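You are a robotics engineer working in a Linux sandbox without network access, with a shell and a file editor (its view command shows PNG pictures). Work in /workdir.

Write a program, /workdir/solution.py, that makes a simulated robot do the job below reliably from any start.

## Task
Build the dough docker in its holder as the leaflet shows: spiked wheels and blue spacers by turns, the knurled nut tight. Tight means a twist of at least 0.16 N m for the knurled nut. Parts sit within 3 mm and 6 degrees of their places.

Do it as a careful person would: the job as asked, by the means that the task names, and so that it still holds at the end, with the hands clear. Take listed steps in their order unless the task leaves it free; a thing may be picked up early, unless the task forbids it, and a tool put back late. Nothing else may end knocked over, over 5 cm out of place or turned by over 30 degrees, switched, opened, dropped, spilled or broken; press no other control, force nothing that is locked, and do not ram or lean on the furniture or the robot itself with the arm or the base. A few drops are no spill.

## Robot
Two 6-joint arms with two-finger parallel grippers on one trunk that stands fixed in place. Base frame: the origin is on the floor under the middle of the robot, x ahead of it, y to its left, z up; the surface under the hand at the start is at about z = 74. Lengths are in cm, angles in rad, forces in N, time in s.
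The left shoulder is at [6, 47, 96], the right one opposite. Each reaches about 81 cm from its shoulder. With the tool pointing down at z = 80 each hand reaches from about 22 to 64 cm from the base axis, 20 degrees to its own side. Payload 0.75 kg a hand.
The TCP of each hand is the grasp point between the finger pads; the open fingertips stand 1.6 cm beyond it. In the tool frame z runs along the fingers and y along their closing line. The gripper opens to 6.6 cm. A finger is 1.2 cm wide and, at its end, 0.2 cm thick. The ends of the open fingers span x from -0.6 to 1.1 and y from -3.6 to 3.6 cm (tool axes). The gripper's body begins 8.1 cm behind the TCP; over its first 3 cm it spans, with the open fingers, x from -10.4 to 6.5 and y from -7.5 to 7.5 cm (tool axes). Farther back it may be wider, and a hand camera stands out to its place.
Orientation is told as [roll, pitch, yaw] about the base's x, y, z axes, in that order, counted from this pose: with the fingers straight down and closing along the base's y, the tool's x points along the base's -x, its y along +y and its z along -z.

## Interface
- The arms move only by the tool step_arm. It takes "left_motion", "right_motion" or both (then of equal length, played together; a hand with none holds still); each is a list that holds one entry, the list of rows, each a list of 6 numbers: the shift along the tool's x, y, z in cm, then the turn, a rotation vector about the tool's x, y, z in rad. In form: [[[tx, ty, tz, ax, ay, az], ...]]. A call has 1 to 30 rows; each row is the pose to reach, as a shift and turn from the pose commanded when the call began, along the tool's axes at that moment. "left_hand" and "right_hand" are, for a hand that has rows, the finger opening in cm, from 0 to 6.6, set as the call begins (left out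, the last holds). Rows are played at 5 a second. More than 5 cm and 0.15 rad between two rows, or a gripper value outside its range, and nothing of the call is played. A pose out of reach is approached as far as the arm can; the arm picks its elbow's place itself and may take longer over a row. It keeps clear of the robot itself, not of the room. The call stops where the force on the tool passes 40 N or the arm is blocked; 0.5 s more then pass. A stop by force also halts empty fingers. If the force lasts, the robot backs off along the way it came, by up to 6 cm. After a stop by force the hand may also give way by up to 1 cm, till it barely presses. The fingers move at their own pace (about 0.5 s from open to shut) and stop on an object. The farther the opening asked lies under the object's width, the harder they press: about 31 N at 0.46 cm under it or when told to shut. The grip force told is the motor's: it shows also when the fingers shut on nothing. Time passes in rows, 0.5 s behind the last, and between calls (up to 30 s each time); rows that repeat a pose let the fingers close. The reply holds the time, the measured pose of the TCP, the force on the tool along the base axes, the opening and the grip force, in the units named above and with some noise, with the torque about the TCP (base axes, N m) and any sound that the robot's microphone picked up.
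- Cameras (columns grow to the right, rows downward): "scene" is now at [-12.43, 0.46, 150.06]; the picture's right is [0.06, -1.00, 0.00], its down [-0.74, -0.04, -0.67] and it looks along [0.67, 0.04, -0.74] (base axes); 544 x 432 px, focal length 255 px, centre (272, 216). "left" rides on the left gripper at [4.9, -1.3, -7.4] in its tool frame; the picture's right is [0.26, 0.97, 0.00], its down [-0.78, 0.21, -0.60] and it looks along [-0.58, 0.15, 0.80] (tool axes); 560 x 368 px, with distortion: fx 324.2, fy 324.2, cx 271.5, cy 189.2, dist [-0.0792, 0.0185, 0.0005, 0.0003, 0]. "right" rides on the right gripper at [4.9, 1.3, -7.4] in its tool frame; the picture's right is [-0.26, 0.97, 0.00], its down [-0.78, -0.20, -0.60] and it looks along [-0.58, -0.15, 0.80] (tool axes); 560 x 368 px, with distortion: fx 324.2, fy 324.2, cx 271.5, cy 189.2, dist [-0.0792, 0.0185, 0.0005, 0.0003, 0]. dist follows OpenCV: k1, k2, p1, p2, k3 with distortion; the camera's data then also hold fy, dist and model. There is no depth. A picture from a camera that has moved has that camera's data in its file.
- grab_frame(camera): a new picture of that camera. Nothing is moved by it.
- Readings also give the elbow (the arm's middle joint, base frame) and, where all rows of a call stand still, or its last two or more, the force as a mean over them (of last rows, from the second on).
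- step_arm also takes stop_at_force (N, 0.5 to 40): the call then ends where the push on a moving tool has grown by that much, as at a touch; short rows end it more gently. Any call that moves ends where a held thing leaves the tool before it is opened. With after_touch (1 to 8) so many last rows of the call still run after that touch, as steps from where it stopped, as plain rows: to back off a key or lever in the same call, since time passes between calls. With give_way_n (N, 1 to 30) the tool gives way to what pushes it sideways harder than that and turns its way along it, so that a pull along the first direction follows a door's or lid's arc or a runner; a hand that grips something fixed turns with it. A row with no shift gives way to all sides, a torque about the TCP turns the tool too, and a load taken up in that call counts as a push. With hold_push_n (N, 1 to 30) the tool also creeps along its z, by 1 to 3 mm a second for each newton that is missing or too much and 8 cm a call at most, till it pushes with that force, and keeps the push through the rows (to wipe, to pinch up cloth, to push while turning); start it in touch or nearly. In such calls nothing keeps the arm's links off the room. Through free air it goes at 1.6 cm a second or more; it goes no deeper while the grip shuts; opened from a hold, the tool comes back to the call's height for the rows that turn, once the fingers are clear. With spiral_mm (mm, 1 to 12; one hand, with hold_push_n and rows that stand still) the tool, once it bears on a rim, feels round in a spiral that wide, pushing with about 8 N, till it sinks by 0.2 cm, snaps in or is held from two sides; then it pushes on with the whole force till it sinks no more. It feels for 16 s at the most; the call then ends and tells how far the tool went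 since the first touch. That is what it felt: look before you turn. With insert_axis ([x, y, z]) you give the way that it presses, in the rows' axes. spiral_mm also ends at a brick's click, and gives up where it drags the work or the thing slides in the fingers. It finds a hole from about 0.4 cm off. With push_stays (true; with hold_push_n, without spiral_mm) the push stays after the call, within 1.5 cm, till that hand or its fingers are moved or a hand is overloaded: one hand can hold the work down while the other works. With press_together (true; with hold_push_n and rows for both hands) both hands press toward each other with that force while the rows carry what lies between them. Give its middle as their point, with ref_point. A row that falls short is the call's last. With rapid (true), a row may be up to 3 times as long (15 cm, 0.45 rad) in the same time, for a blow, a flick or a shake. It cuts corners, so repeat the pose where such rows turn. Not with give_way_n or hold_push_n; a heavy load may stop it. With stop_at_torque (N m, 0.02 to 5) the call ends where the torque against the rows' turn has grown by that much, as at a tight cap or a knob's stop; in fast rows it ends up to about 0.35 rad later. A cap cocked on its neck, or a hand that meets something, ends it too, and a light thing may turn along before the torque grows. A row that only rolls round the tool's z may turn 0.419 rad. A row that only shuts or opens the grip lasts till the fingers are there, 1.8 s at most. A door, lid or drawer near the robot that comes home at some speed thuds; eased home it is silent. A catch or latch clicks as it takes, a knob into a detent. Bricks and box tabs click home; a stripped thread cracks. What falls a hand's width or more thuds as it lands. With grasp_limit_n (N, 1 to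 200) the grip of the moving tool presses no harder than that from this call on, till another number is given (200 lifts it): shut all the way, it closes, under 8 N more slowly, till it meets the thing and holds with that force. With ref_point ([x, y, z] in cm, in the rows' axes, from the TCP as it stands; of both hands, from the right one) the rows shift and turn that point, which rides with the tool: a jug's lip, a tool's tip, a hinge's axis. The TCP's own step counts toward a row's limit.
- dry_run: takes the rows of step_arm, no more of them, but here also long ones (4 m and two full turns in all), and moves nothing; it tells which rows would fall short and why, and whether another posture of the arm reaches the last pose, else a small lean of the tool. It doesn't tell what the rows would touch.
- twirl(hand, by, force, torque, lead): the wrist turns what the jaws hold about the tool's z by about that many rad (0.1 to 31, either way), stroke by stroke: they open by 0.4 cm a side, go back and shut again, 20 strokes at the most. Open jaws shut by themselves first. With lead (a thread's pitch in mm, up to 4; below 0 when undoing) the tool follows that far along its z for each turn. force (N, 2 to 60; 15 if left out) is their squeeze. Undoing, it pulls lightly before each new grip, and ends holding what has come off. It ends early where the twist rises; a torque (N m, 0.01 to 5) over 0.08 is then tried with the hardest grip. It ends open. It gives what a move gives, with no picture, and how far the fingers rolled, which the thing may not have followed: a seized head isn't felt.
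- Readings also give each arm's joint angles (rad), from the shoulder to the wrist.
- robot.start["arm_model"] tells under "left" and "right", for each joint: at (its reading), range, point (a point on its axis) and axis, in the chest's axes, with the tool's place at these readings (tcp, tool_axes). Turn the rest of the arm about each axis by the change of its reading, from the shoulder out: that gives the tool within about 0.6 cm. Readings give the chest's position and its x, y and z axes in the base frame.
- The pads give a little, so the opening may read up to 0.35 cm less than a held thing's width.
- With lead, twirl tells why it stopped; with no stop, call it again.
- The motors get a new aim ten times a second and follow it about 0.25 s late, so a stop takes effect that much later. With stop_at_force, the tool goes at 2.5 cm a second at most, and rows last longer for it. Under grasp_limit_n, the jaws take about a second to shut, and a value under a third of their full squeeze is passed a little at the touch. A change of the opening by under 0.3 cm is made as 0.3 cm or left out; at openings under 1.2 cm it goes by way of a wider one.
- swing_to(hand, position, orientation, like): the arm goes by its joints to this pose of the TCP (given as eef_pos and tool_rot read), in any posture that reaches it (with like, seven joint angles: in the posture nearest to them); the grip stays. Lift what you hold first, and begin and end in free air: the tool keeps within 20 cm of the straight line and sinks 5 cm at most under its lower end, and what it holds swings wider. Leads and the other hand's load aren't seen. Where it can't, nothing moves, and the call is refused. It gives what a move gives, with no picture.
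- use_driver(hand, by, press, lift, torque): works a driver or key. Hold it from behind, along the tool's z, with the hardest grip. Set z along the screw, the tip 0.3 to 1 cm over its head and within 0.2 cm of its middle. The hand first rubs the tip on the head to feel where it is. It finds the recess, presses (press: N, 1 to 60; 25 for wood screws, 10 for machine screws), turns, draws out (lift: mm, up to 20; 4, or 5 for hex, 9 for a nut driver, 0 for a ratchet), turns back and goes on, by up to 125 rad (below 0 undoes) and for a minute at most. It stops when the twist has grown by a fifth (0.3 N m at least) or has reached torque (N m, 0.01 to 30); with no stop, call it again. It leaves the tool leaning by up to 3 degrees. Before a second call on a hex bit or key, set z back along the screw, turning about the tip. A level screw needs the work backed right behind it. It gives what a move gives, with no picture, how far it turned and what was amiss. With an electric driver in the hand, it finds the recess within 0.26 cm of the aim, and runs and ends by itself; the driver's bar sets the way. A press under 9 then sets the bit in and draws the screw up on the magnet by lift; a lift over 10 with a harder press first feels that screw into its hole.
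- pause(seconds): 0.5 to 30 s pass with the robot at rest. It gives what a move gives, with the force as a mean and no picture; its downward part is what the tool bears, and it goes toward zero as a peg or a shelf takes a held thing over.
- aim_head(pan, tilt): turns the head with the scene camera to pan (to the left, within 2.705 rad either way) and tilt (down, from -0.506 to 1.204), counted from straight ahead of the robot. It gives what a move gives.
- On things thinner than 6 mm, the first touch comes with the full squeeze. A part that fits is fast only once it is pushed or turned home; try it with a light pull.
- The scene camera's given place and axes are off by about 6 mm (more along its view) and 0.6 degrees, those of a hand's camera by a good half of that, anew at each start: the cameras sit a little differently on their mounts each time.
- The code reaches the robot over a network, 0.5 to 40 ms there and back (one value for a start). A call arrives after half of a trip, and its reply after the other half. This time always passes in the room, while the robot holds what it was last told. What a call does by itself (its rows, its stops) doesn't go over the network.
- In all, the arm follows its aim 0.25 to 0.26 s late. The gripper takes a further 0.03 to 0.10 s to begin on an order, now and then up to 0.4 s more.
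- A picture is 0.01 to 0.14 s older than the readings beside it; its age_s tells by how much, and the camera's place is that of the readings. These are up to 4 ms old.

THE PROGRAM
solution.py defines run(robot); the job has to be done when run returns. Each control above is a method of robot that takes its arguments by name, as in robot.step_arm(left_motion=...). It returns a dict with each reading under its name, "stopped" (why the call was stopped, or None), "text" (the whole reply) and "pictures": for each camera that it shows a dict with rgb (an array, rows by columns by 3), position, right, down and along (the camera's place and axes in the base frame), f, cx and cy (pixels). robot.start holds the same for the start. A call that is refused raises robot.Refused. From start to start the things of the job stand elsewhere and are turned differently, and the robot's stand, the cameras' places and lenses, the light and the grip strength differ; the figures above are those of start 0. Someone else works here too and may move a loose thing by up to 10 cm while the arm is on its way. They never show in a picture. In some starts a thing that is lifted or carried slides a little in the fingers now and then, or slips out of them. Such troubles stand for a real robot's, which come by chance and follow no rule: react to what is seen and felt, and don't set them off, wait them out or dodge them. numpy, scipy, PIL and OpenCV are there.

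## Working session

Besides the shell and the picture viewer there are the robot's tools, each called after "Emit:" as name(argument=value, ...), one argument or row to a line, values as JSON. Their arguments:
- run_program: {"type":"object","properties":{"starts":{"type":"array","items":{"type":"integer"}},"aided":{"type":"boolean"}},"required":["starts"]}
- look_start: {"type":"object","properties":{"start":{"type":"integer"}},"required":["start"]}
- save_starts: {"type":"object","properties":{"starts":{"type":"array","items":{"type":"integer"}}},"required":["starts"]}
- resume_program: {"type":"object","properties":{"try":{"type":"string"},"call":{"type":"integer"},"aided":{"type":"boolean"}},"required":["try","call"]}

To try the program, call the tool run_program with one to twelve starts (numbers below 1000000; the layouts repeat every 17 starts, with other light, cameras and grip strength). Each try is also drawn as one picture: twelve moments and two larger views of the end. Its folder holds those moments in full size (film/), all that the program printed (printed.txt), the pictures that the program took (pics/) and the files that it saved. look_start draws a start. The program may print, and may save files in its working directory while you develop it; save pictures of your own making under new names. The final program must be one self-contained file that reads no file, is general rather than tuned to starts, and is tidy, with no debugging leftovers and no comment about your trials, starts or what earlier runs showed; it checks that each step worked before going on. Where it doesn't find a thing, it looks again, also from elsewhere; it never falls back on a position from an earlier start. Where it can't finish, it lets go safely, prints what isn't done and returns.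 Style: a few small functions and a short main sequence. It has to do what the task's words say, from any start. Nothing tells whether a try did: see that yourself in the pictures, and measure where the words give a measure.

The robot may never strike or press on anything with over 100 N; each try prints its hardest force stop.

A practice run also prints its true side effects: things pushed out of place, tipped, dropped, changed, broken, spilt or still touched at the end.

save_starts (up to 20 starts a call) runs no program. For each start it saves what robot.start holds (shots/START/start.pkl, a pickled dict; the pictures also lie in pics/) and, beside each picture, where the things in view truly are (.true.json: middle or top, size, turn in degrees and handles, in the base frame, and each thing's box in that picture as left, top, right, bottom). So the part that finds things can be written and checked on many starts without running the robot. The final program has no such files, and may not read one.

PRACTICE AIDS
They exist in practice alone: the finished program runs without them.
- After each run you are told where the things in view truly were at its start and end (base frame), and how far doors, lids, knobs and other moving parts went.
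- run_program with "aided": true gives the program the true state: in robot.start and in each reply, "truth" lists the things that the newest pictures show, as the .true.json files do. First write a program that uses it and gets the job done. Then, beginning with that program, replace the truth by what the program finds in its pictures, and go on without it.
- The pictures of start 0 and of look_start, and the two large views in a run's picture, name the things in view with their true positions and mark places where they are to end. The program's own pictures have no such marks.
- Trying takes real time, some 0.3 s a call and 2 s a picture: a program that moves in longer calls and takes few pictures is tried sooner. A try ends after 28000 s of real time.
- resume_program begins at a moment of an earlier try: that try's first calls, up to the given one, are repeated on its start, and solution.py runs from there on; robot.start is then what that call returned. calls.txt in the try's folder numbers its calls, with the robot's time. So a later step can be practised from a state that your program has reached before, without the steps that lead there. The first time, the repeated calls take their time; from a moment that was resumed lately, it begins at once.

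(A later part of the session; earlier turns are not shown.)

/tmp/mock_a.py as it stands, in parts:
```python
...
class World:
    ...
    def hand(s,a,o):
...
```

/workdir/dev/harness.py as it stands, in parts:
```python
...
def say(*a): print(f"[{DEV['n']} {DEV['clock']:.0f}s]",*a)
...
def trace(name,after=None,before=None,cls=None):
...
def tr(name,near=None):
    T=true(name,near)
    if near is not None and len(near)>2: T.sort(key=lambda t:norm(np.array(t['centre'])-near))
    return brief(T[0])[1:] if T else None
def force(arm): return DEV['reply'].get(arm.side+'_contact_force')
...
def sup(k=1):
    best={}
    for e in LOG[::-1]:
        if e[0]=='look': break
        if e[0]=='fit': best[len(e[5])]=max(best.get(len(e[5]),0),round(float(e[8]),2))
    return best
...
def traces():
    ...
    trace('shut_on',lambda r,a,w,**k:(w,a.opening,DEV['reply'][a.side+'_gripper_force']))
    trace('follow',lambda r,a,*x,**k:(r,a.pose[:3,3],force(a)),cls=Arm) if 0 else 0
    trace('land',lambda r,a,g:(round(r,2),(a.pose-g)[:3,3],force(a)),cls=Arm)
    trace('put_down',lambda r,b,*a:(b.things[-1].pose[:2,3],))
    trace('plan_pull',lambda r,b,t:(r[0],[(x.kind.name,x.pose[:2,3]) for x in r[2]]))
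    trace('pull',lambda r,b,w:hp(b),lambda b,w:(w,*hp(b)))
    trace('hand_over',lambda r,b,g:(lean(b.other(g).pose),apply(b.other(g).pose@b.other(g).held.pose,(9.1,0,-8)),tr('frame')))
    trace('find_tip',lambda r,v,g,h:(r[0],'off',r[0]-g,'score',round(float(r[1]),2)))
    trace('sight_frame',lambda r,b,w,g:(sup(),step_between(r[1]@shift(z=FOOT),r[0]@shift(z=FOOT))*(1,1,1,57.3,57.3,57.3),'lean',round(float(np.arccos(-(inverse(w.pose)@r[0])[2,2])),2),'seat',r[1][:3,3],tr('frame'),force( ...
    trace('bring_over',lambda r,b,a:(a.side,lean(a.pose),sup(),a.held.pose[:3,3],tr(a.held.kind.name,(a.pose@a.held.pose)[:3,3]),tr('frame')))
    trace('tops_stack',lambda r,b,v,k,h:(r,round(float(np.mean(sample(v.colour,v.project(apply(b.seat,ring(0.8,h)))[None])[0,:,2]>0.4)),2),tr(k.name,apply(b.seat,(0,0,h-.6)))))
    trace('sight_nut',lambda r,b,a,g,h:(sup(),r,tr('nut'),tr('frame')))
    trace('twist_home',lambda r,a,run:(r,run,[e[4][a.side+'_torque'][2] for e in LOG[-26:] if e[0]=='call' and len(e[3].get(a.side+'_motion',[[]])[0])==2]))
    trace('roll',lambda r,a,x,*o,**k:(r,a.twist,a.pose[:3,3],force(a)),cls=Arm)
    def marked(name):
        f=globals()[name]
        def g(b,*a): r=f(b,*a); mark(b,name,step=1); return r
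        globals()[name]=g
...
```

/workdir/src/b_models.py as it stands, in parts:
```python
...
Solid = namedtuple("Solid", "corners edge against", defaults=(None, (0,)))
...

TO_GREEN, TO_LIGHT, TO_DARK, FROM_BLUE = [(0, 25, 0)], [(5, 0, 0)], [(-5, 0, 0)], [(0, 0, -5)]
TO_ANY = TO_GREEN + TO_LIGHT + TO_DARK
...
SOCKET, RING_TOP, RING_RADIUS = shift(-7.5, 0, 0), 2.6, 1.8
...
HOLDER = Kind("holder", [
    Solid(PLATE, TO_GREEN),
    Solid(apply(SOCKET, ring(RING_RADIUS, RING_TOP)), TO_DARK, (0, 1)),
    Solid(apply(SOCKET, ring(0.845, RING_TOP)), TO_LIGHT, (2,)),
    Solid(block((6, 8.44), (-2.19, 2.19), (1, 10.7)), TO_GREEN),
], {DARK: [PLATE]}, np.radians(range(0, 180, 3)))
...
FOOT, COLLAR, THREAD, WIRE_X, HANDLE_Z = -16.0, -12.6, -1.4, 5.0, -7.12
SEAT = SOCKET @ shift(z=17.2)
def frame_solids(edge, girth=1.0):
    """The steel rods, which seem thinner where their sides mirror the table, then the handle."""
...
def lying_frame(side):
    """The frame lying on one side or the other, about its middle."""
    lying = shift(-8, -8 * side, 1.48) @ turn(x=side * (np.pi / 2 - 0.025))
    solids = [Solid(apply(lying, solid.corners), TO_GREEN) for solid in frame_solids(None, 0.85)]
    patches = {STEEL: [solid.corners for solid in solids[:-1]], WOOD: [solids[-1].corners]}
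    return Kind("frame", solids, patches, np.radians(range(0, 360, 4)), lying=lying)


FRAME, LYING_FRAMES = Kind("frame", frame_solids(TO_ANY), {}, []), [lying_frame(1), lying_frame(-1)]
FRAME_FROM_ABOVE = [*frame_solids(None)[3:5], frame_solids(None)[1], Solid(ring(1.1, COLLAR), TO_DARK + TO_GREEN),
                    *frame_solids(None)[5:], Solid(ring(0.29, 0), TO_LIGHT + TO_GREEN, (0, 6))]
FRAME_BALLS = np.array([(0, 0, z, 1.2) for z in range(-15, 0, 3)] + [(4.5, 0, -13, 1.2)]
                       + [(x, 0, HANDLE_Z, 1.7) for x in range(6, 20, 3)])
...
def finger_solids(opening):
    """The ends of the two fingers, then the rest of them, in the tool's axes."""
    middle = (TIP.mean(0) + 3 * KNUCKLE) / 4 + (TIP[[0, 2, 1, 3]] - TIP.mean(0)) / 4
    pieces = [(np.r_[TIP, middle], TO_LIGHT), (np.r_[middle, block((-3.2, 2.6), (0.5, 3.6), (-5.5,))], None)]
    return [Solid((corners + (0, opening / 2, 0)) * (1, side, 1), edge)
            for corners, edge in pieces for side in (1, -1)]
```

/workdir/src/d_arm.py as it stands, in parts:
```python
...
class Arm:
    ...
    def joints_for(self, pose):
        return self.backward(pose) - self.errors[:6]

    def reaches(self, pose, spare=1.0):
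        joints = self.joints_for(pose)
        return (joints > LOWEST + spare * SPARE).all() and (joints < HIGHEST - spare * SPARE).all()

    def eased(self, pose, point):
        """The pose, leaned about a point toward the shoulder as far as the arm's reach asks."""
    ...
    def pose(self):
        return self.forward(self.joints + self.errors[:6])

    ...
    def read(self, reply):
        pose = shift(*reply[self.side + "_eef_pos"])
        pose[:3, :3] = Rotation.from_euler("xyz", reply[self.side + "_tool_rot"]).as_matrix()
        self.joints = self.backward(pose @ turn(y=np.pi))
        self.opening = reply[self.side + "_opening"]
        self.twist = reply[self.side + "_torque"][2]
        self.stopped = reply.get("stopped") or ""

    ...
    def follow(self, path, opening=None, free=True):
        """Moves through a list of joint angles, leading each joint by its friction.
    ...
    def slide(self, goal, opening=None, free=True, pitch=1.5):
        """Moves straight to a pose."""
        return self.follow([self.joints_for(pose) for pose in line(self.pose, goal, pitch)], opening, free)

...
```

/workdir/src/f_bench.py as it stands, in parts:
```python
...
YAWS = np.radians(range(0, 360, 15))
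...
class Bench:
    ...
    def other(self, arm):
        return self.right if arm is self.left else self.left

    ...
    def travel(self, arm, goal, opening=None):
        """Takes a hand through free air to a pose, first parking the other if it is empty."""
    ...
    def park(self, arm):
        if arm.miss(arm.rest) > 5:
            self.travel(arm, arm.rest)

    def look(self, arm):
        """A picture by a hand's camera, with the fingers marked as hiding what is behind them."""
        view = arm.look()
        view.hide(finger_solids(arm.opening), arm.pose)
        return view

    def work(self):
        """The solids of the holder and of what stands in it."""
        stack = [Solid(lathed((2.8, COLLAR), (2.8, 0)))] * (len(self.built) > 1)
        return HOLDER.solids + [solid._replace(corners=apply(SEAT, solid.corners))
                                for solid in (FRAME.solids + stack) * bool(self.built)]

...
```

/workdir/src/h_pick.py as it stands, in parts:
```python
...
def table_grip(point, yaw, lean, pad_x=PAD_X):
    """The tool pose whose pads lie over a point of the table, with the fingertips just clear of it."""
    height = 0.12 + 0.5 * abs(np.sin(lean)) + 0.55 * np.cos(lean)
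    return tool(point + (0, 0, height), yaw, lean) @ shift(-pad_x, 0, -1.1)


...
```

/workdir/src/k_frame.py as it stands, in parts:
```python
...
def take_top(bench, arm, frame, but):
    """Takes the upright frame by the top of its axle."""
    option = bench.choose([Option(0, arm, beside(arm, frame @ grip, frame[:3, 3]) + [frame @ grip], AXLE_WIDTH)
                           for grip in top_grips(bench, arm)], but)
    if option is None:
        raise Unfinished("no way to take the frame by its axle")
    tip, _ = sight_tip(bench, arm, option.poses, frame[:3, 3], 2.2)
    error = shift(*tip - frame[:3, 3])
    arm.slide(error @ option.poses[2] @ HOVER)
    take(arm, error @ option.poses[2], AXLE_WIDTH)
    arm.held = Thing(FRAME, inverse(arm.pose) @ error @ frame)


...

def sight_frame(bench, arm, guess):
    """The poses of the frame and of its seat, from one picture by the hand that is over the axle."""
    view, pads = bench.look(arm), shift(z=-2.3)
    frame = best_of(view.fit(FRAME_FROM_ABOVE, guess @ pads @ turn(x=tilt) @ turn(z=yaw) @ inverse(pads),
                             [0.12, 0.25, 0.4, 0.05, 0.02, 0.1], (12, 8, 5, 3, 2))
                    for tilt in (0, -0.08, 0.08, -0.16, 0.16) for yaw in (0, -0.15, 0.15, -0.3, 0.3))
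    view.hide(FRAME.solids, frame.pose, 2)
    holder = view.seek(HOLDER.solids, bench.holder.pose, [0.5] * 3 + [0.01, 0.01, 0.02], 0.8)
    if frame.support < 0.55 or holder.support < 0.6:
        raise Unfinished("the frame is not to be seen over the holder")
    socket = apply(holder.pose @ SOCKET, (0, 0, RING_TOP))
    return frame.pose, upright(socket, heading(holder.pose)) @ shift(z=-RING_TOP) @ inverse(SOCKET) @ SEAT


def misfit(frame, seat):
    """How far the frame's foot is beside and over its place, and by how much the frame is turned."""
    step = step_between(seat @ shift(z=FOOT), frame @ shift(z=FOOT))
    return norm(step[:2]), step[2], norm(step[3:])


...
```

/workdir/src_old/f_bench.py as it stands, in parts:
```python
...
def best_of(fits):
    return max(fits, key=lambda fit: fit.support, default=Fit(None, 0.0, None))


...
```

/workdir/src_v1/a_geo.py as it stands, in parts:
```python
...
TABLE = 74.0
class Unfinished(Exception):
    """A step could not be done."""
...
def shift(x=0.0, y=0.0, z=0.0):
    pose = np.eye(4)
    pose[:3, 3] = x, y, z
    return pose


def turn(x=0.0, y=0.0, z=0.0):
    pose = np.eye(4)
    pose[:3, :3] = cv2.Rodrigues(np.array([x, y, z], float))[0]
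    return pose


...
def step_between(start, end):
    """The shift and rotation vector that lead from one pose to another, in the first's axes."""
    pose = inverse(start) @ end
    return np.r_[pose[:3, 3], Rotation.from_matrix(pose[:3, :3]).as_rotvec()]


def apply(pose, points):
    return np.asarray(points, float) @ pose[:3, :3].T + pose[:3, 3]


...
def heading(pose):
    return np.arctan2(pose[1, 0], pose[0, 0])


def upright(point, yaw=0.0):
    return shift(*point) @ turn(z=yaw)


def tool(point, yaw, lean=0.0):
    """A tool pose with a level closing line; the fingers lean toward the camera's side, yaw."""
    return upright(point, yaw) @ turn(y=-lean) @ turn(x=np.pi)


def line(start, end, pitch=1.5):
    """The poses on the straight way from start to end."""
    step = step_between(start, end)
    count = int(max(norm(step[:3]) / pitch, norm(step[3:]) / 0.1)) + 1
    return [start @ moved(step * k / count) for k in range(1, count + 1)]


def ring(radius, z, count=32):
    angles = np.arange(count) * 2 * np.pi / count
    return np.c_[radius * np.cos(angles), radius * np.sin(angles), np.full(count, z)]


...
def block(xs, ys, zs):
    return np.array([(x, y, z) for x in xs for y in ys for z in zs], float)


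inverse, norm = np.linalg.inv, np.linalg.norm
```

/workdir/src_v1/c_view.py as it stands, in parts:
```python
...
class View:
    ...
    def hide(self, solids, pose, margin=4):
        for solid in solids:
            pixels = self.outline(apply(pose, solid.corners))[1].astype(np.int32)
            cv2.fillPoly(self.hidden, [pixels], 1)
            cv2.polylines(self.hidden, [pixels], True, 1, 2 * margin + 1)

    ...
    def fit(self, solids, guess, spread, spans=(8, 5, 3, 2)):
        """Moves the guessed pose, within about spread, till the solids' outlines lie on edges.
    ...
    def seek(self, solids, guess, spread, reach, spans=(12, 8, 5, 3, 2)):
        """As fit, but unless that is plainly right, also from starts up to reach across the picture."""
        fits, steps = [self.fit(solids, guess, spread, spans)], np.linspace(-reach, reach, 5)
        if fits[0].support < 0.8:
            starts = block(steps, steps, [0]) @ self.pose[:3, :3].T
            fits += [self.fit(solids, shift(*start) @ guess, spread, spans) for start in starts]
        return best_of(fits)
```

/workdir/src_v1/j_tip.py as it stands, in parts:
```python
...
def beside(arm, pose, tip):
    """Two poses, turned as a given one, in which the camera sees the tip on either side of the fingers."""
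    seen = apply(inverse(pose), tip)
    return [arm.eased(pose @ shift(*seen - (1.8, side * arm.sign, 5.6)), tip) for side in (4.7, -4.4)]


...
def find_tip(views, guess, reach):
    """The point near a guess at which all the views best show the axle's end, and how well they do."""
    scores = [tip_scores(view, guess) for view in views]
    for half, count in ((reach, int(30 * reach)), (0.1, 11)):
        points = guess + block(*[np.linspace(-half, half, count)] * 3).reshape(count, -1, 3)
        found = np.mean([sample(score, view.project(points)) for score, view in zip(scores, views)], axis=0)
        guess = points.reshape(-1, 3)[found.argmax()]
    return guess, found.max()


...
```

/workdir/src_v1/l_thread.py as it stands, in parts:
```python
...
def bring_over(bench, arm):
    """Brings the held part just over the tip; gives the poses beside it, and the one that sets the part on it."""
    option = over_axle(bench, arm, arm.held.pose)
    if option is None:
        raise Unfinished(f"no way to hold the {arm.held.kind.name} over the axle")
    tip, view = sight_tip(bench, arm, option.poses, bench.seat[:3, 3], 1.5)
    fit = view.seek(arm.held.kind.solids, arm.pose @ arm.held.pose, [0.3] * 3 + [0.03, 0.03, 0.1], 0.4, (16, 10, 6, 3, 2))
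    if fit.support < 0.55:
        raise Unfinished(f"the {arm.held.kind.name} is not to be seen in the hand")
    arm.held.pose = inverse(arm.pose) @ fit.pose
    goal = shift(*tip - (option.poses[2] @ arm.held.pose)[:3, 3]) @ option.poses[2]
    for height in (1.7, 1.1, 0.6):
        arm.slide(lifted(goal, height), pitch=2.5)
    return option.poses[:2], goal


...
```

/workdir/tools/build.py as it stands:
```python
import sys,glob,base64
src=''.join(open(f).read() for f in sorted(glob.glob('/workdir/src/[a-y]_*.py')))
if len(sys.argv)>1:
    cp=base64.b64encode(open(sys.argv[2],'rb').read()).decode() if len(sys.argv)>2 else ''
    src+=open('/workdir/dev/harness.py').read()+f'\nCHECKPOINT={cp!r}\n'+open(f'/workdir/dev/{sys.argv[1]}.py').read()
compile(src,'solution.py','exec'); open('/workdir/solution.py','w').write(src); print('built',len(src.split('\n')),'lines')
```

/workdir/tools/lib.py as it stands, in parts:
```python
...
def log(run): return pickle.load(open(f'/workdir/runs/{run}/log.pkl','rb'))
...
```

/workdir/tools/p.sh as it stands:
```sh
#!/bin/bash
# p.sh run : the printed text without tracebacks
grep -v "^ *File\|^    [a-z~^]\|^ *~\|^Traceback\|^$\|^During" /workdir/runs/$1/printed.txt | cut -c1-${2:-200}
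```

View /workdir/v/b.png

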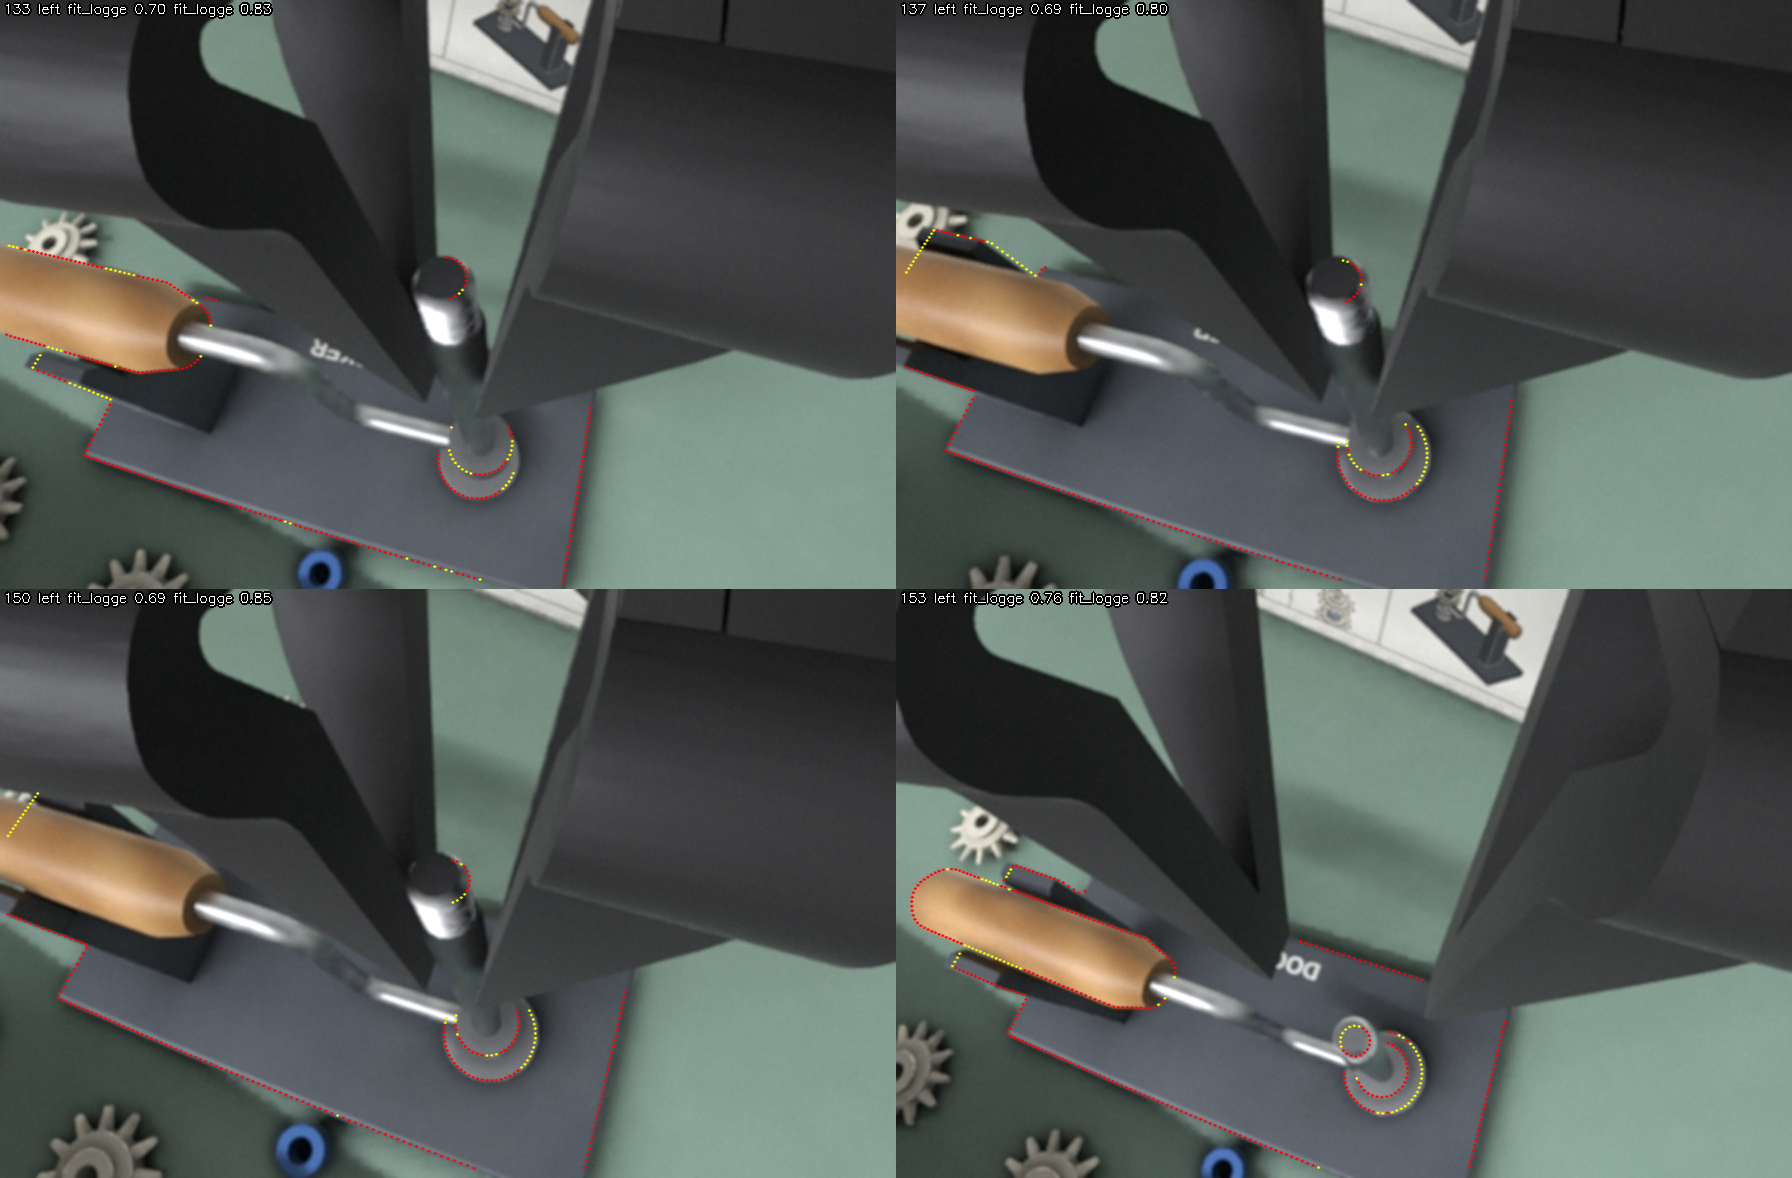

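View /workdir/v/a.png

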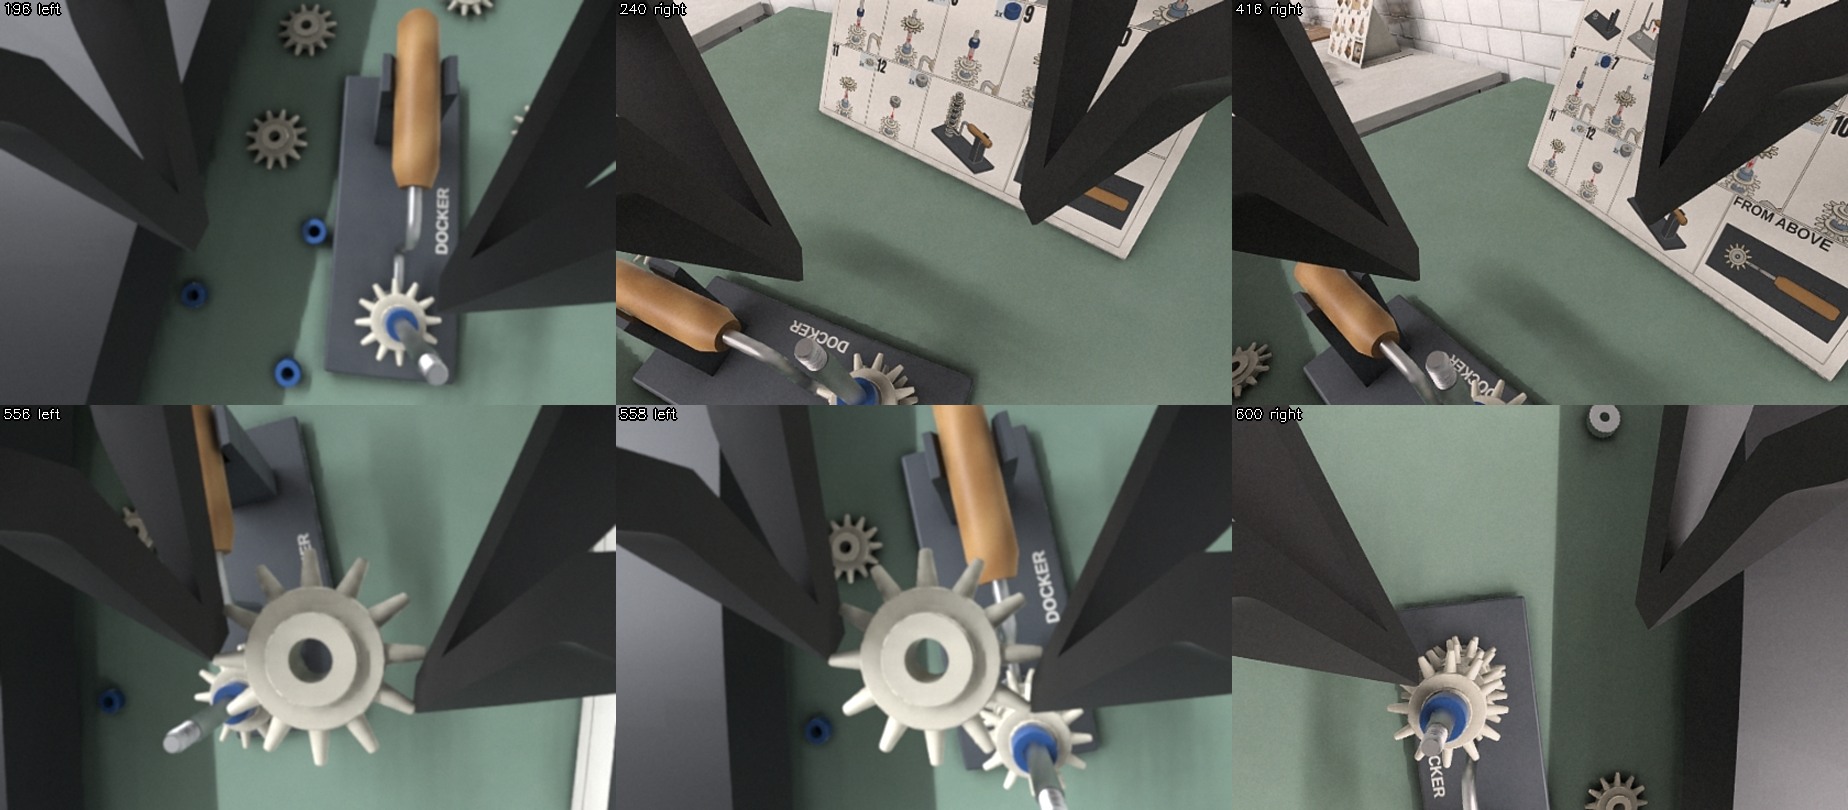

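```bash
cd /workdir; cp -r src src_v2; python3 - <<'E'
import re
def sub(f,a,b):
    s=open('src/'+f).read(); assert s.count(a)==1,(f,a,s.count(a)); open('src/'+f,'w').write(s.replace(a,b))
sub('j_tip.py',"[arm.eased(pose @ shift(*seen - (1.8, side * arm.sign, 5.6)), tip) for side in (4.7, -4.4)]","[arm.eased(pose @ shift(*seen - (x, y * arm.sign, 5.6)), tip) for x, y in ((1.8, 4.7), (1, -4.6))]")
sub('j_tip.py','''    for half, count in ((reach, int(30 * reach)), (0.1, 11)):
        points = guess + block(*[np.linspace(-half, half, count)] * 3).reshape(count, -1, 3)
''','''    for halves, count in ((reach, int(30 * max(reach))), ([0.1] * 3, 11)):
        points = guess + block(*[np.linspace(-half, half, count) for half in halves]).reshape(count, -1, 3)
''')
sub('l_thread.py',"bench.seat[:3, 3], 1.5)","bench.seat[:3, 3], (1.3, 1.3, 0.8))")
sub('k_frame.py',"frame[:3, 3], 2.2)","frame[:3, 3], (2.2, 2.2, 1.2))")
sub('b_models.py','''FRAME_FROM_ABOVE = [*frame_solids(None)[3:5], frame_solids(None)[1], Solid(ring(1.1, COLLAR), TO_DARK + TO_GREEN),
                    *frame_solids(None)[5:], Solid(ring(0.29, 0), TO_LIGHT + TO_GREEN, (0, 6))]
''','''PINCH = shift(z=-2.3)  # where fingers hold the axle, and about which point it is seen from above
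FRAME_FROM_ABOVE = placed(inverse(PINCH), [
    *frame_solids(None)[3:5], frame_solids(None)[1], Solid(ring(1.1, COLLAR), TO_DARK + TO_GREEN),
    *frame_solids(None)[5:], Solid(ring(0.29, 0), TO_LIGHT + TO_GREEN, (0, 6))])
''')
sub('b_models.py','''TO_GREEN, TO_LIGHT, TO_DARK, FROM_BLUE =''','''def placed(pose, solids):
    return [solid._replace(corners=apply(pose, solid.corners)) for solid in solids]


TO_GREEN, TO_LIGHT, TO_DARK, FROM_BLUE =''')
sub('b_models.py',"    solids = [Solid(apply(lying, solid.corners), TO_GREEN) for solid in frame_solids(None, 0.85)]","    solids = [solid._replace(edge=TO_GREEN) for solid in placed(lying, frame_solids(None, 0.85))]")
sub('f_bench.py','''        return HOLDER.solids + [solid._replace(corners=apply(SEAT, solid.corners))
                                for solid in (FRAME.solids + stack) * bool(self.built)]''','''        return HOLDER.solids + placed(SEAT, FRAME.solids + stack) * bool(self.built)''')
s=open('src/k_frame.py').read()
a=s.index('def sight_frame'); b=s.index('def misfit')
s=s[:a]+'''def sight_frame(bench, arm):
    """The poses of the frame in the hand and of its seat, from one picture by that hand."""
    view, pinch = arm.look(), arm.pose @ arm.held.pose @ PINCH
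    frame = best_of(view.fit(FRAME_FROM_ABOVE, pinch @ turn(x=tilt) @ turn(z=yaw), [0.08, 0.25, 0.3, 0.05, 0.012, 0.1],
                             (12, 8, 5, 3, 2))
                    for tilt in np.linspace(-0.24, 0.24, 7) for yaw in np.linspace(-0.3, 0.3, 5))
    view.hide(FRAME.solids, frame.pose @ inverse(PINCH), 2)
    view.hide(finger_solids(arm.opening), arm.pose)
    holder = view.seek(HOLDER.solids, bench.holder.pose, [0.5, 0.5, 0.15, 0.01, 0.01, 0.02], 0.8)
    if frame.support < 0.55 or holder.support < 0.6:
        raise Unfinished("the frame is not to be seen over the holder")
    socket = apply(holder.pose @ SOCKET, (0, 0, RING_TOP))
    return (inverse(arm.pose) @ frame.pose @ inverse(PINCH),
            upright(socket, heading(holder.pose)) @ shift(z=-RING_TOP) @ inverse(SOCKET) @ SEAT)


'''+s[b:]
open('src/k_frame.py','w').write(s)
s=open('dev/harness.py').read()
a=s.index("    trace('sight_frame'"); b=s.index("    trace('bring_over'")
s=s[:a]+"    trace('sight_frame',lambda r,b,w:(sup(),step_between(r[1]@shift(z=FOOT),w.pose@r[0]@shift(z=FOOT))*(1,1,1,57.3,57.3,57.3),'in hand',step_between(w.held.pose@PINCH,r[0]@PINCH)*(1,1,1,57.3,57.3,57.3),'seat',r[1][:3,3],tr('frame')))\n"+s[b:]
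open('dev/harness.py','w').write(s)
E
cat > dev/f4.py <<'E'
def slanted(along, high, tilt, aside=0):
    return shift(along, aside, FOOT + high) @ turn(y=-tilt) @ shift(z=-FOOT)
def experiment(b):
    arm=b.left; seat=b.seat; held=arm.held.pose
    def at(*a): return seat@slanted(*a)@inverse(held)
    def where(): return step_between(seat@shift(z=FOOT),arm.pose@held@shift(z=FOOT))*(1,1,1,57.3,57.3,57.3)
    def move(*goals,free=False,pitch=0.7):
        P=[arm.pose]+list(goals)
        return arm.follow([arm.joints_for(p) for u,v in zip(P,P[1:]) for p in line(u,v,pitch)],free=free)
    b.travel(arm,at(3,5,0))
    res=[]
    for tilt in (-0.06,0.12):
      for dx,dy in ((0,0),(0,.2),(0,-.2),(.25,0),(-.25,0),(0,.35),(0,-.35)):
        side=np.sign(tilt)
        if not all(arm.reaches(at(a,h,tilt),.3) for a,h in ((3,5),(-.6,.5),(.4,2.4))): say('no reach',tilt); break
        for k in range(3):
            held,seat=sight_frame(b,arm)
            w=where()
            if norm(w[:3]-(3,0,5))<.8 and norm(w[3:])<3: break
            arm.slide(at(3,5,0))
        arm.slide(at(dx+.4*side,3.6,tilt,dy)); arm.slide(at(dx+.4*side,2.9,tilt,dy)); arm.slide(at(dx+.4*side,2.3,tilt,dy)); w0=where()
        move(at(dx+.4*side,1.0,tilt,dy)); w1=where(); f1=force(arm)
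        move(at(dx-.6*side,.7,tilt,dy),pitch=.25); w2=where(); f2=force(arm)
        move(at(dx,.1,0,dy),pitch=.25); w3=where(); f3=force(arm)
        arm.look()
        say('TRY',tilt,dx,dy,'IN' if tr('frame')[0][2]<84 else 'out',tr('frame'),'\n    ',w0[:3],w1[:3],f1,w2[:3],f2,w3,f3)
        res.append((tilt,dx,dy,tr('frame')[0][2]))
        move(at(0,3.5,0),at(3,5,0),free=True,pitch=1.5)
    say(res)
E
python3 tools/build.py f4 runs/032_start2/cp_49.bin
```

```text
built 1707 lines
```

Emit:
resume_program(
  try="032_start2",
  call=49,
  aided=true,
)

```text
start 2: the program ran to its end; ended at 283 s after 139 calls; force stops 0; side effects: dk frame is still touched; picture: runs/036_start2/film.png
truly, at the start (base frame, cm): docker holder middle [38.0, 1.0, 79.4], turned -90.0 degrees; docker frame middle [38.9, -25.7, 75.3], turned -72.0 degrees; spiked wheel middle [22.1, 18.2, 74.7], turned -170.0 degrees; spiked wheel middle [22.9, 39.4, 74.7], turned 151.0 degrees; spiked wheel middle [35.4, 20.7, 74.7], turned 63.0 degrees; spiked wheel middle [53.1, 35.1, 74.7], turned -101.0 degrees; spiked wheel middle [48.3, 15.5, 74.7], turned -60.0 degrees; leaflet middle [66.0, 4.4, 87.3], turned -98.0 degrees
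truly, at the end (base frame, cm): docker holder middle [38.0, 1.0, 79.4], turned -90.0 degrees; docker frame middle [38.0, -3.3, 87.7], turned -90.0 degrees; spiked wheel middle [22.1, 18.2, 74.7], turned -170.0 degrees; wheel spacer middle [28.5, 18.0, 74.5], turned -95.0 degrees; spiked wheel middle [22.9, 39.4, 74.7], turned 151.0 degrees; spiked wheel middle [35.4, 20.7, 74.7], turned 63.0 degrees; wheel spacer middle [24.6, -0.4, 74.5], turned 15.0 degrees; spiked wheel middle [53.1, 35.1, 74.7], turned -101.0 degrees; spiked wheel middle [48.3, 15.5, 74.7], turned -60.0 degrees; knurled nut middle [18.8, -4.6, 74.7], turned -10.0 degrees; leaflet middle [66.0, 4.4, 87.3], turned -98.0 degrees
0.33 -0.56] in hand [  0.04  -0.     0.     3.21   1.4  -11.7 ] seat [38.88  8.94 91.12] ([38.1, -3.3, 88.3], -90.0, 0)
[149 232s] TRY 0.12 0 -0.2 IN ([37.9, -0.3, 83.3], -90.0, 1) 
     [ 0.5  -0.1   2.53] [0.5  0.11 1.45] [-0.4, 0.1, 6.0] [-0.2  -0.01  1.12] [2.4, -4.0, -1.3] [-0.24 -0.13 -0.06 -0.07 -0.01  0.42] [-2.8, 2.5, -1.5]
[151 234s]   sight_frame {4: 0.8, 8: 0.66} [ 2.71  0.06  4.62  0.49  0.56 -0.98] in hand [  0.04  -0.02   0.     4.07   1.05 -12.77] seat [38.85  8.98 91.07] ([37.9, -3.2, 87.7], -91.0, 1)
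[158 244s] TRY 0.12 0.25 0 out ([37.9, -0.9, 84.7], -92.0, 1) 
     [0.67 0.14 2.63] [0.98 0.13 1.53] [0.3, 0.1, 7.0] [0.58 0.14 1.47] [2.1, -3.9, 3.5] [ 0.81  0.52  1.48  0.85 -1.29  0.06] [-3.4, 3.3, 10.9]
[160 246s]   sight_frame {4: 0.88, 8: 0.55} [ 2.62 -0.57  4.65 -2.09  1.01 -1.26] in hand [  0.05  -0.     0.03   2.45   1.97 -14.5 ] seat [38.88  8.97 91.02] ([37.4, -3.2, 87.6], -92.0, 2)
[167 256s] TRY 0.12 -0.25 0 IN ([37.9, -0.2, 83.5], -90.0, 2) 
     [0.26 0.1  2.72] [0.29 0.15 1.48] [0.1, 0.4, 7.0] [-0.04  0.09  1.37] [2.1, -3.1, 3.7] [-0.29 -0.05  0.07 -0.27 -0.42  0.19] [-1.4, 3.5, -1.6]
[169 258s]   sight_frame {4: 0.83, 8: 0.57} [ 2.99 -0.09  4.57 -0.2  -0.67 -0.97] in hand [  0.05  -0.02   0.     2.66   0.98 -14.97] seat [38.84  8.94 91.1 ] ([37.8, -3.3, 87.9], -91.0, 1)
[176 268s] TRY 0.12 0 0.35 out ([38.3, -0.7, 84.6], -91.0, 1) 
     [0.51 0.41 2.75] [0.57 0.5  1.45] [0.4, -0.1, 6.1] [0.28 0.39 1.44] [1.4, -3.7, 3.0] [ 0.51  0.74  1.4   0.64 -0.95 -0.1 ] [-2.9, 4.1, 11.0]
[178 270s]   sight_frame {4: 0.82, 8: 0.56} [ 2.53 -0.56  4.65 -1.9   1.03 -0.58] in hand [  0.05   0.     0.07   1.29   1.69 -15.68] seat [38.87  8.97 91.11] ([37.6, -3.1, 87.7], -90.0, 2)
[180 272s]   sight_frame {4: 0.86, 8: 0.55} [ 3.2   0.08  4.78 -0.17  0.21 -0.21] in hand [  0.05   0.01   0.09   1.28   1.68 -15.67] seat [38.88  8.96 91.09] ([38.1, -3.6, 88.0], -90.0, 0)
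[187 282s] TRY 0.12 0 -0.35 out ([38.0, -0.7, 84.6], -91.0, 3) 
     [ 0.27 -0.44  2.25] [ 0.49 -0.18  1.54] [-2.0, 1.8, 6.6] [ 0.26 -0.28  1.52] [1.4, -3.2, 2.9] [ 0.54  0.12  1.49  1.12 -1.15 -0.27] [-3.6, 3.6, 11.4]
[188 283s] [(-0.06, 0, 0, 83.2), (-0.06, 0, 0.2, 83.2), (-0.06, 0, -0.2, 83.4), (-0.06, 0.25, 0, 83.2), (-0.06, -0.25, 0, 84.5), (-0.06, 0, 0.35, 84.6), (-0.06, 0, -0.35, 83.2), (0.12, 0, 0, 83.3), (0.12, 0, 0.2, 83.3), (0.12, 0, -0.2, 83.3), (0.12, 0.25, 0, 84.7), (0.12, -0.25, 0, 83.5), (0.12, 0, 0.35, 84.6), (0.12, 0, -0.35, 84.6)]
[188 283s] end; real 449 cpu 20
```

```bash
cd /workdir; tools/p.sh 036_start2 220 | head -52;  python3 - <<'E'
exec(open('/workdir/tools/lib.py').read())
print([e[1] for e in log('036_start2') if e[0]=='look'])
E
```

```text
[53 116s]   sight_frame {4: 0.86, 8: 0.87} [2.51 0.76 4.43 0.31 2.28 0.07] in hand [ 0.05  0.02 -0.07  0.51  1.1   0.97] seat [38.89  8.98 91.11] ([38.8, -3.2, 87.4], -90.0, 2)
[55 117s]   sight_frame {4: 0.83, 8: 0.91} [ 2.99 -0.13  4.68 -0.37  0.07  0.08] in hand [ 0.04  0.03 -0.05  0.47  1.12  0.95] seat [38.91  8.94 91.12] ([38.0, -3.4, 88.0], -90.0, 0)
[62 126s] TRY -0.06 0 0 IN ([38.0, -0.4, 83.2], -90.0, 1) 
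     [-0.36  0.16  2.44] [-0.12  0.11  1.39] [-0.4, -1.3, 6.9] [0.23 0.21 1.  ] [-2.6, 6.6, 4.0] [-0.06 -0.   -0.11 -0.09  0.18 -0.28] [3.1, -4.2, -1.8]
[64 128s]   sight_frame {4: 0.85, 8: 0.89} [2.78 0.02 4.63 0.81 0.13 0.51] in hand [ 0.04  0.02 -0.02  1.67  0.77  1.74] seat [38.89  8.95 91.16] ([38.0, -3.2, 87.9], -89.0, 1)
[71 136s] TRY -0.06 0 0.2 IN ([38.0, -0.4, 83.2], -91.0, 2) 
     [-0.37  0.33  2.69] [-0.21  0.44  1.38] [0.8, -1.2, 6.2] [0.26 0.56 1.04] [-1.9, 5.3, 2.8] [-0.04  0.34 -0.12  0.06  0.32 -0.14] [3.7, -4.5, -3.1]
[73 138s]   sight_frame {4: 0.81, 8: 0.91} [ 2.67 -0.2   4.67 -0.26  0.42 -0.47] in hand [ 0.04  0.01 -0.03  1.59  0.76  1.42] seat [38.91  8.98 91.14] ([37.8, -3.2, 87.9], -90.0, 0)
[80 147s] TRY -0.06 0 -0.2 IN ([38.0, -0.4, 83.4], -90.0, 0) 
     [-0.31 -0.16  2.46] [-0.34 -0.18  1.4 ] [0.7, 0.0, 2.8] [0.15 0.31 1.32] [-2.6, 3.7, 2.4] [-0.05  0.05  0.18  0.12  0.38 -0.18] [3.3, -4.3, -1.8]
[82 149s]   sight_frame {4: 0.87, 8: 0.88} [ 2.56  0.15  5.02  0.34  0.51 -0.03] in hand [ 0.04  0.   -0.06  2.17  0.7   1.35] seat [38.9   8.95 91.1 ] ([38.1, -3.1, 88.2], -90.0, 1)
[89 158s] TRY -0.06 0.25 0 IN ([38.0, -0.5, 83.2], -91.0, 2) 
     [-0.17  0.11  2.7 ] [0.   0.11 1.09] [0.3, 0.4, -0.5] [-0.04  0.37  0.96] [-3.5, 8.9, 3.7] [ 0.09  0.3  -0.03  0.03  0.17  0.77] [3.0, -3.6, -0.7]
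[91 160s]   sight_frame {4: 0.82, 8: 0.91} [ 2.78 -0.28  4.83 -0.82  0.39 -1.  ] in hand [ 0.03  0.02 -0.03  1.74  0.75 -0.14] seat [38.86  8.94 91.13] ([37.7, -3.3, 88.1], -91.0, 1)
[98 169s] TRY -0.06 -0.25 0 out ([37.9, -0.3, 84.5], -91.0, 2) 
     [-0.4   0.03  2.64] [-0.41  0.14  1.41] [0.0, -2.4, 6.5] [0.16 0.4  1.35] [-2.5, 4.5, 4.6] [ 0.19  0.45  1.39  0.94 -1.14  0.17] [1.4, -1.8, 8.4]
[100 170s]   sight_frame {4: 0.79, 8: 0.9} [ 2.3  -0.58  4.3  -1.46  1.6  -0.88] in hand [ 0.05  0.01 -0.04  0.78  1.92 -1.21] seat [38.91  8.93 91.48] ([37.6, -3.0, 87.7], -91.0, 2)
[102 173s]   sight_frame {4: 0.82, 8: 0.88} [ 3.08  0.01  4.99 -0.29  0.27  0.03] in hand [ 0.04  0.01 -0.02  0.75  1.86 -1.18] seat [38.88  8.94 91.13] ([38.1, -3.6, 88.2], -90.0, 0)
[109 182s] TRY -0.06 0 0.35 out ([38.1, -0.5, 84.6], -94.0, 2) 
     [-0.53  0.34  2.18] [-0.28  0.5   1.44] [0.4, -0.6, 5.9] [0.33 0.81 1.44] [-2.7, 4.8, 5.4] [ 0.32  1.11  1.41  1.05 -0.61  0.22] [2.7, -1.5, 8.0]
[111 184s]   sight_frame {4: 0.75, 8: 0.9} [ 2.71 -0.66  4.76 -2.38  0.62 -3.86] in hand [ 0.06  0.05 -0.01 -1.25  1.78 -5.07] seat [38.89  8.94 91.18] ([37.1, -3.2, 88.0], -94.0, 2)
[113 186s]   sight_frame {4: 0.86, 8: 0.84} [ 3.21  0.1   4.79  0.22 -0.3  -0.25] in hand [ 0.02  0.03 -0.01 -1.1   1.59 -5.  ] seat [38.89  8.96 91.14] ([38.1, -3.6, 88.1], -90.0, 0)
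[120 195s] TRY -0.06 0 -0.35 IN ([37.9, -0.4, 83.2], -90.0, 0) 
     [-0.44 -0.27  2.68] [-0.11  0.01  1.4 ] [0.6, 0.5, 5.5] [0.28 0.38 1.3 ] [-2.0, 4.7, 5.0] [-0.12 -0.11 -0.11  0.03  0.38  0.22] [3.2, -3.9, -2.5]
[122 197s]   sight_frame {4: 0.84, 8: 0.9} [ 2.9   0.23  4.73  0.94 -0.4  -0.2 ] in hand [ 0.04  0.04  0.01 -0.06  0.85 -5.26] seat [38.91  8.95 91.13] ([38.1, -3.3, 88.1], -90.0, 1)
[129 206s] TRY 0.12 0 0 IN ([38.0, -0.3, 83.3], -91.0, 1) 
     [ 0.52 -0.04  2.83] [0.67 0.19 1.42] [-1.1, 1.2, 4.3] [0.2  0.24 1.31] [2.4, -3.8, 1.7] [-0.12  0.15 -0.06  0.01 -0.21  0.3 ] [-1.4, 3.0, -2.4]
[131 208s]   sight_frame {4: 0.8, 8: 0.89} [ 2.82 -0.1   4.53 -0.14  0.22 -1.19] in hand [ 0.03  0.03 -0.    0.13  0.8  -6.25] seat [38.88  8.96 91.14] ([37.8, -3.3, 87.8], -91.0, 0)
[138 218s] TRY 0.12 0 0.2 IN ([38.0, -0.3, 83.3], -91.0, 1) 
     [0.47 0.13 2.4 ] [0.75 0.34 1.47] [-0.2, 1.5, 4.2] [0.21 0.35 1.27] [0.9, -4.0, 2.9] [-0.12  0.24 -0.06  0.13 -0.25  0.78] [-1.8, 3.0, -1.6]
[140 220s]   sight_frame {4: 0.84, 8: 0.71} [ 2.67  0.57  4.55  3.21  1.   -4.94] in hand [  0.05  -0.01  -0.02   3.23   1.41 -11.67] seat [38.89  8.95 91.14] ([37.4, -3.2, 87.6], -95.0, 3)
[142 222s]   sight_frame {4: 0.85, 8: 0.74} [ 2.87  0.19  5.12 -0.11  0.33 -0.56] in hand [  0.04  -0.     0.     3.21   1.4  -11.7 ] seat [38.88  8.94 91.12] ([38.1, -3.3, 88.3], -90.0, 0)
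[149 232s] TRY 0.12 0 -0.2 IN ([37.9, -0.3, 83.3], -90.0, 1) 
     [ 0.5  -0.1   2.53] [0.5  0.11 1.45] [-0.4, 0.1, 6.0] [-0.2  -0.01  1.12] [2.4, -4.0, -1.3] [-0.24 -0.13 -0.06 -0.07 -0.01  0.42] [-2.8, 2.5, -1.5]
[151 234s]   sight_frame {4: 0.8, 8: 0.66} [ 2.71  0.06  4.62  0.49  0.56 -0.98] in hand [  0.04  -0.02   0.     4.07   1.05 -12.77] seat [38.85  8.98 91.07] ([37.9, -3.2, 87.7], -91.0, 1)
[158 244s] TRY 0.12 0.25 0 out ([37.9, -0.9, 84.7], -92.0, 1) 
     [0.67 0.14 2.63] [0.98 0.13 1.53] [0.3, 0.1, 7.0] [0.58 0.14 1.47] [2.1, -3.9, 3.5] [ 0.81  0.52  1.48  0.85 -1.29  0.06] [-3.4, 3.3, 10.9]
[160 246s]   sight_frame {4: 0.88, 8: 0.55} [ 2.62 -0.57  4.65 -2.09  1.01 -1.26] in hand [  0.05  -0.     0.03   2.45   1.97 -14.5 ] seat [38.88  8.97 91.02] ([37.4, -3.2, 87.6], -92.0, 2)
[167 256s] TRY 0.12 -0.25 0 IN ([37.9, -0.2, 83.5], -90.0, 2) 
     [0.26 0.1  2.72] [0.29 0.15 1.48] [0.1, 0.4, 7.0] [-0.04  0.09  1.37] [2.1, -3.1, 3.7] [-0.29 -0.05  0.07 -0.27 -0.42  0.19] [-1.4, 3.5, -1.6]
[169 258s]   sight_frame {4: 0.83, 8: 0.57} [ 2.99 -0.09  4.57 -0.2  -0.67 -0.97] in hand [  0.05  -0.02   0.     2.66   0.98 -14.97] seat [38.84  8.94 91.1 ] ([37.8, -3.3, 87.9], -91.0, 1)
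[176 268s] TRY 0.12 0 0.35 out ([38.3, -0.7, 84.6], -91.0, 1) 
     [0.51 0.41 2.75] [0.57 0.5  1.45] [0.4, -0.1, 6.1] [0.28 0.39 1.44] [1.4, -3.7, 3.0] [ 0.51  0.74  1.4   0.64 -0.95 -0.1 ] [-2.9, 4.1, 11.0]
[178 270s]   sight_frame {4: 0.82, 8: 0.56} [ 2.53 -0.56  4.65 -1.9   1.03 -0.58] in hand [  0.05   0.     0.07   1.29   1.69 -15.68] seat [38.87  8.97 91.11] ([37.6, -3.1, 87.7], -90.0, 2)
[180 272s]   sight_frame {4: 0.86, 8: 0.55} [ 3.2   0.08  4.78 -0.17  0.21 -0.21] in hand [  0.05   0.01   0.09   1.28   1.68 -15.67] seat [38.88  8.96 91.09] ([38.1, -3.6, 88.0], -90.0, 0)
[187 282s] TRY 0.12 0 -0.35 out ([38.0, -0.7, 84.6], -91.0, 3) 
     [ 0.27 -0.44  2.25] [ 0.49 -0.18  1.54] [-2.0, 1.8, 6.6] [ 0.26 -0.28  1.52] [1.4, -3.2, 2.9] [ 0.54  0.12  1.49  1.12 -1.15 -0.27] [-3.6, 3.6, 11.4]
[188 283s] [(-0.06, 0, 0, 83.2), (-0.06, 0, 0.2, 83.2), (-0.06, 0, -0.2, 83.4), (-0.06, 0.25, 0, 83.2), (-0.06, -0.25, 0, 84.5), (-0.06, 0, 0.35, 84.6), (-0.06, 0, -0.35, 83.2), (0.12, 0, 0, 83.3), (0.12, 0, 0.2, 83.3), 
[188 283s] end; real 449 cpu 20
[53, 55, 62, 64, 71, 73, 80, 82, 89, 91, 98, 100, 102, 109, 111, 113, 120, 122, 129, 131, 138, 140, 142, 149, 151, 158, 160, 167, 169, 176, 178, 180, 187]
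```

```bash
cd /workdir; cat > dev/d1.py <<'E'
def experiment(b):
    out=[]
    for arm,y in ((b.left,12),(b.right,-12)):
      b.park(b.other(arm)); b.travel(arm,tool((33,y,90),np.pi))
      for lean in (-0.3,0,0.2,0.45,0.65):
        row=[]
        for yaw in YAWS[::2]:
            xs=np.arange(31,16.4,-.5)
            P=[table_grip(np.array([x,y,TABLE]),yaw,lean) for x in xs]
            if not arm.reaches(P[0],0): row.append('  - '); continue
            try: r=b.robot.robot.dry_run(**{arm.side+'_motion':[[step_between(arm.aim,p).tolist() for p in P]]})
            except b.robot.Refused as e: row.append(' ref'); continue
            out.append((arm.side,y,lean,yaw,xs,r['text']))
            if len(out)<4: print(r['text'][:1500])
    pickle.dump(out,open('dry.pkl','wb'))
E
python3 tools/build.py d1
```

```text
built 1693 lines
```

Emit:
run_program(
  starts=[4],
  aided=true,
)

```text
start 4: the program ran to its end; ended at 10 s after 118 calls; force stops 0; side effects: none; picture: runs/037_start4/film.png
truly, at the start (base frame, cm): docker holder middle [56.6, 2.1, 79.4], turned -104.0 degrees; docker frame middle [55.0, -29.3, 75.3], turned -118.0 degrees; spiked wheel middle [44.8, 24.2, 74.7], turned 177.0 degrees; wheel spacer middle [36.8, 7.9, 74.5], turned 20.0 degrees; spiked wheel middle [43.9, 32.0, 74.7], turned -91.0 degrees; wheel spacer middle [35.2, 1.0, 74.5], turned -151.0 degrees; spiked wheel middle [52.4, 21.7, 74.7], turned 12.0 degrees; wheel spacer middle [53.2, -14.0, 74.5], turned -4.0 degrees; spiked wheel middle [53.5, 39.1, 74.7], turned 63.0 degrees; wheel spacer middle [44.1, -5.2, 74.5], turned 159.0 degrees; spiked wheel middle [62.8, 27.3, 74.7], turned -16.0 degrees; knurled nut middle [42.4, -10.8, 74.7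], turned 154.0 degrees
truly, at the end (base frame, cm): docker holder middle [56.6, 2.1, 79.4], turned -104.0 degrees; docker frame middle [55.0, -29.3, 75.3], turned -118.0 degrees; spiked wheel middle [44.8, 24.2, 74.7], turned 177.0 degrees; wheel spacer middle [36.8, 7.9, 74.5], turned 20.0 degrees; spiked wheel middle [43.9, 32.0, 74.7], turned -91.0 degrees; wheel spacer middle [35.2, 1.0, 74.5], turned -151.0 degrees; spiked wheel middle [52.4, 21.7, 74.7], turned 12.0 degrees; wheel spacer middle [53.2, -14.0, 74.5], turned -4.0 degrees; spiked wheel middle [53.5, 39.1, 74.7], turned 63.0 degrees; wheel spacer middle [44.1, -5.2, 74.5], turned 159.0 degrees; spiked wheel middle [62.8, 27.3, 74.7], turned -16.0 degrees; knurled nut middle [42.4, -10.8, 74.7], turned 154.0 degrees
left hand would fall short: row 1, 2, 3, 4, 5, 6, 7, 8, 9, 10, 11, 12, 13, 14, 15, 16, 17, 18, 19, 20, 21, 22, 23, 24, 25, 26, 27, 28, 29, 30 (row 1: joint 6 at its end (1 is at the shoulder); short by 3.8 cm and 0.908 rad; no clear posture reaches the last pose from here)
left hand would fall short: row 22, 23, 24, 25, 26, 27, 28, 29, 30 (row 22: the arm would meet the robot's body; short by 0.8 cm and 0.0 rad; no clear posture reaches the last pose from here)
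left hand would fall short: row 18, 19, 20, 21, 22, 23, 24, 25, 26, 27, 28, 29, 30 (row 18: the arm would meet the robot's body; short by 0.4 cm and 0.0 rad; no clear posture reaches the last pose from here)
[4 10s] end; real 110 cpu 1
```

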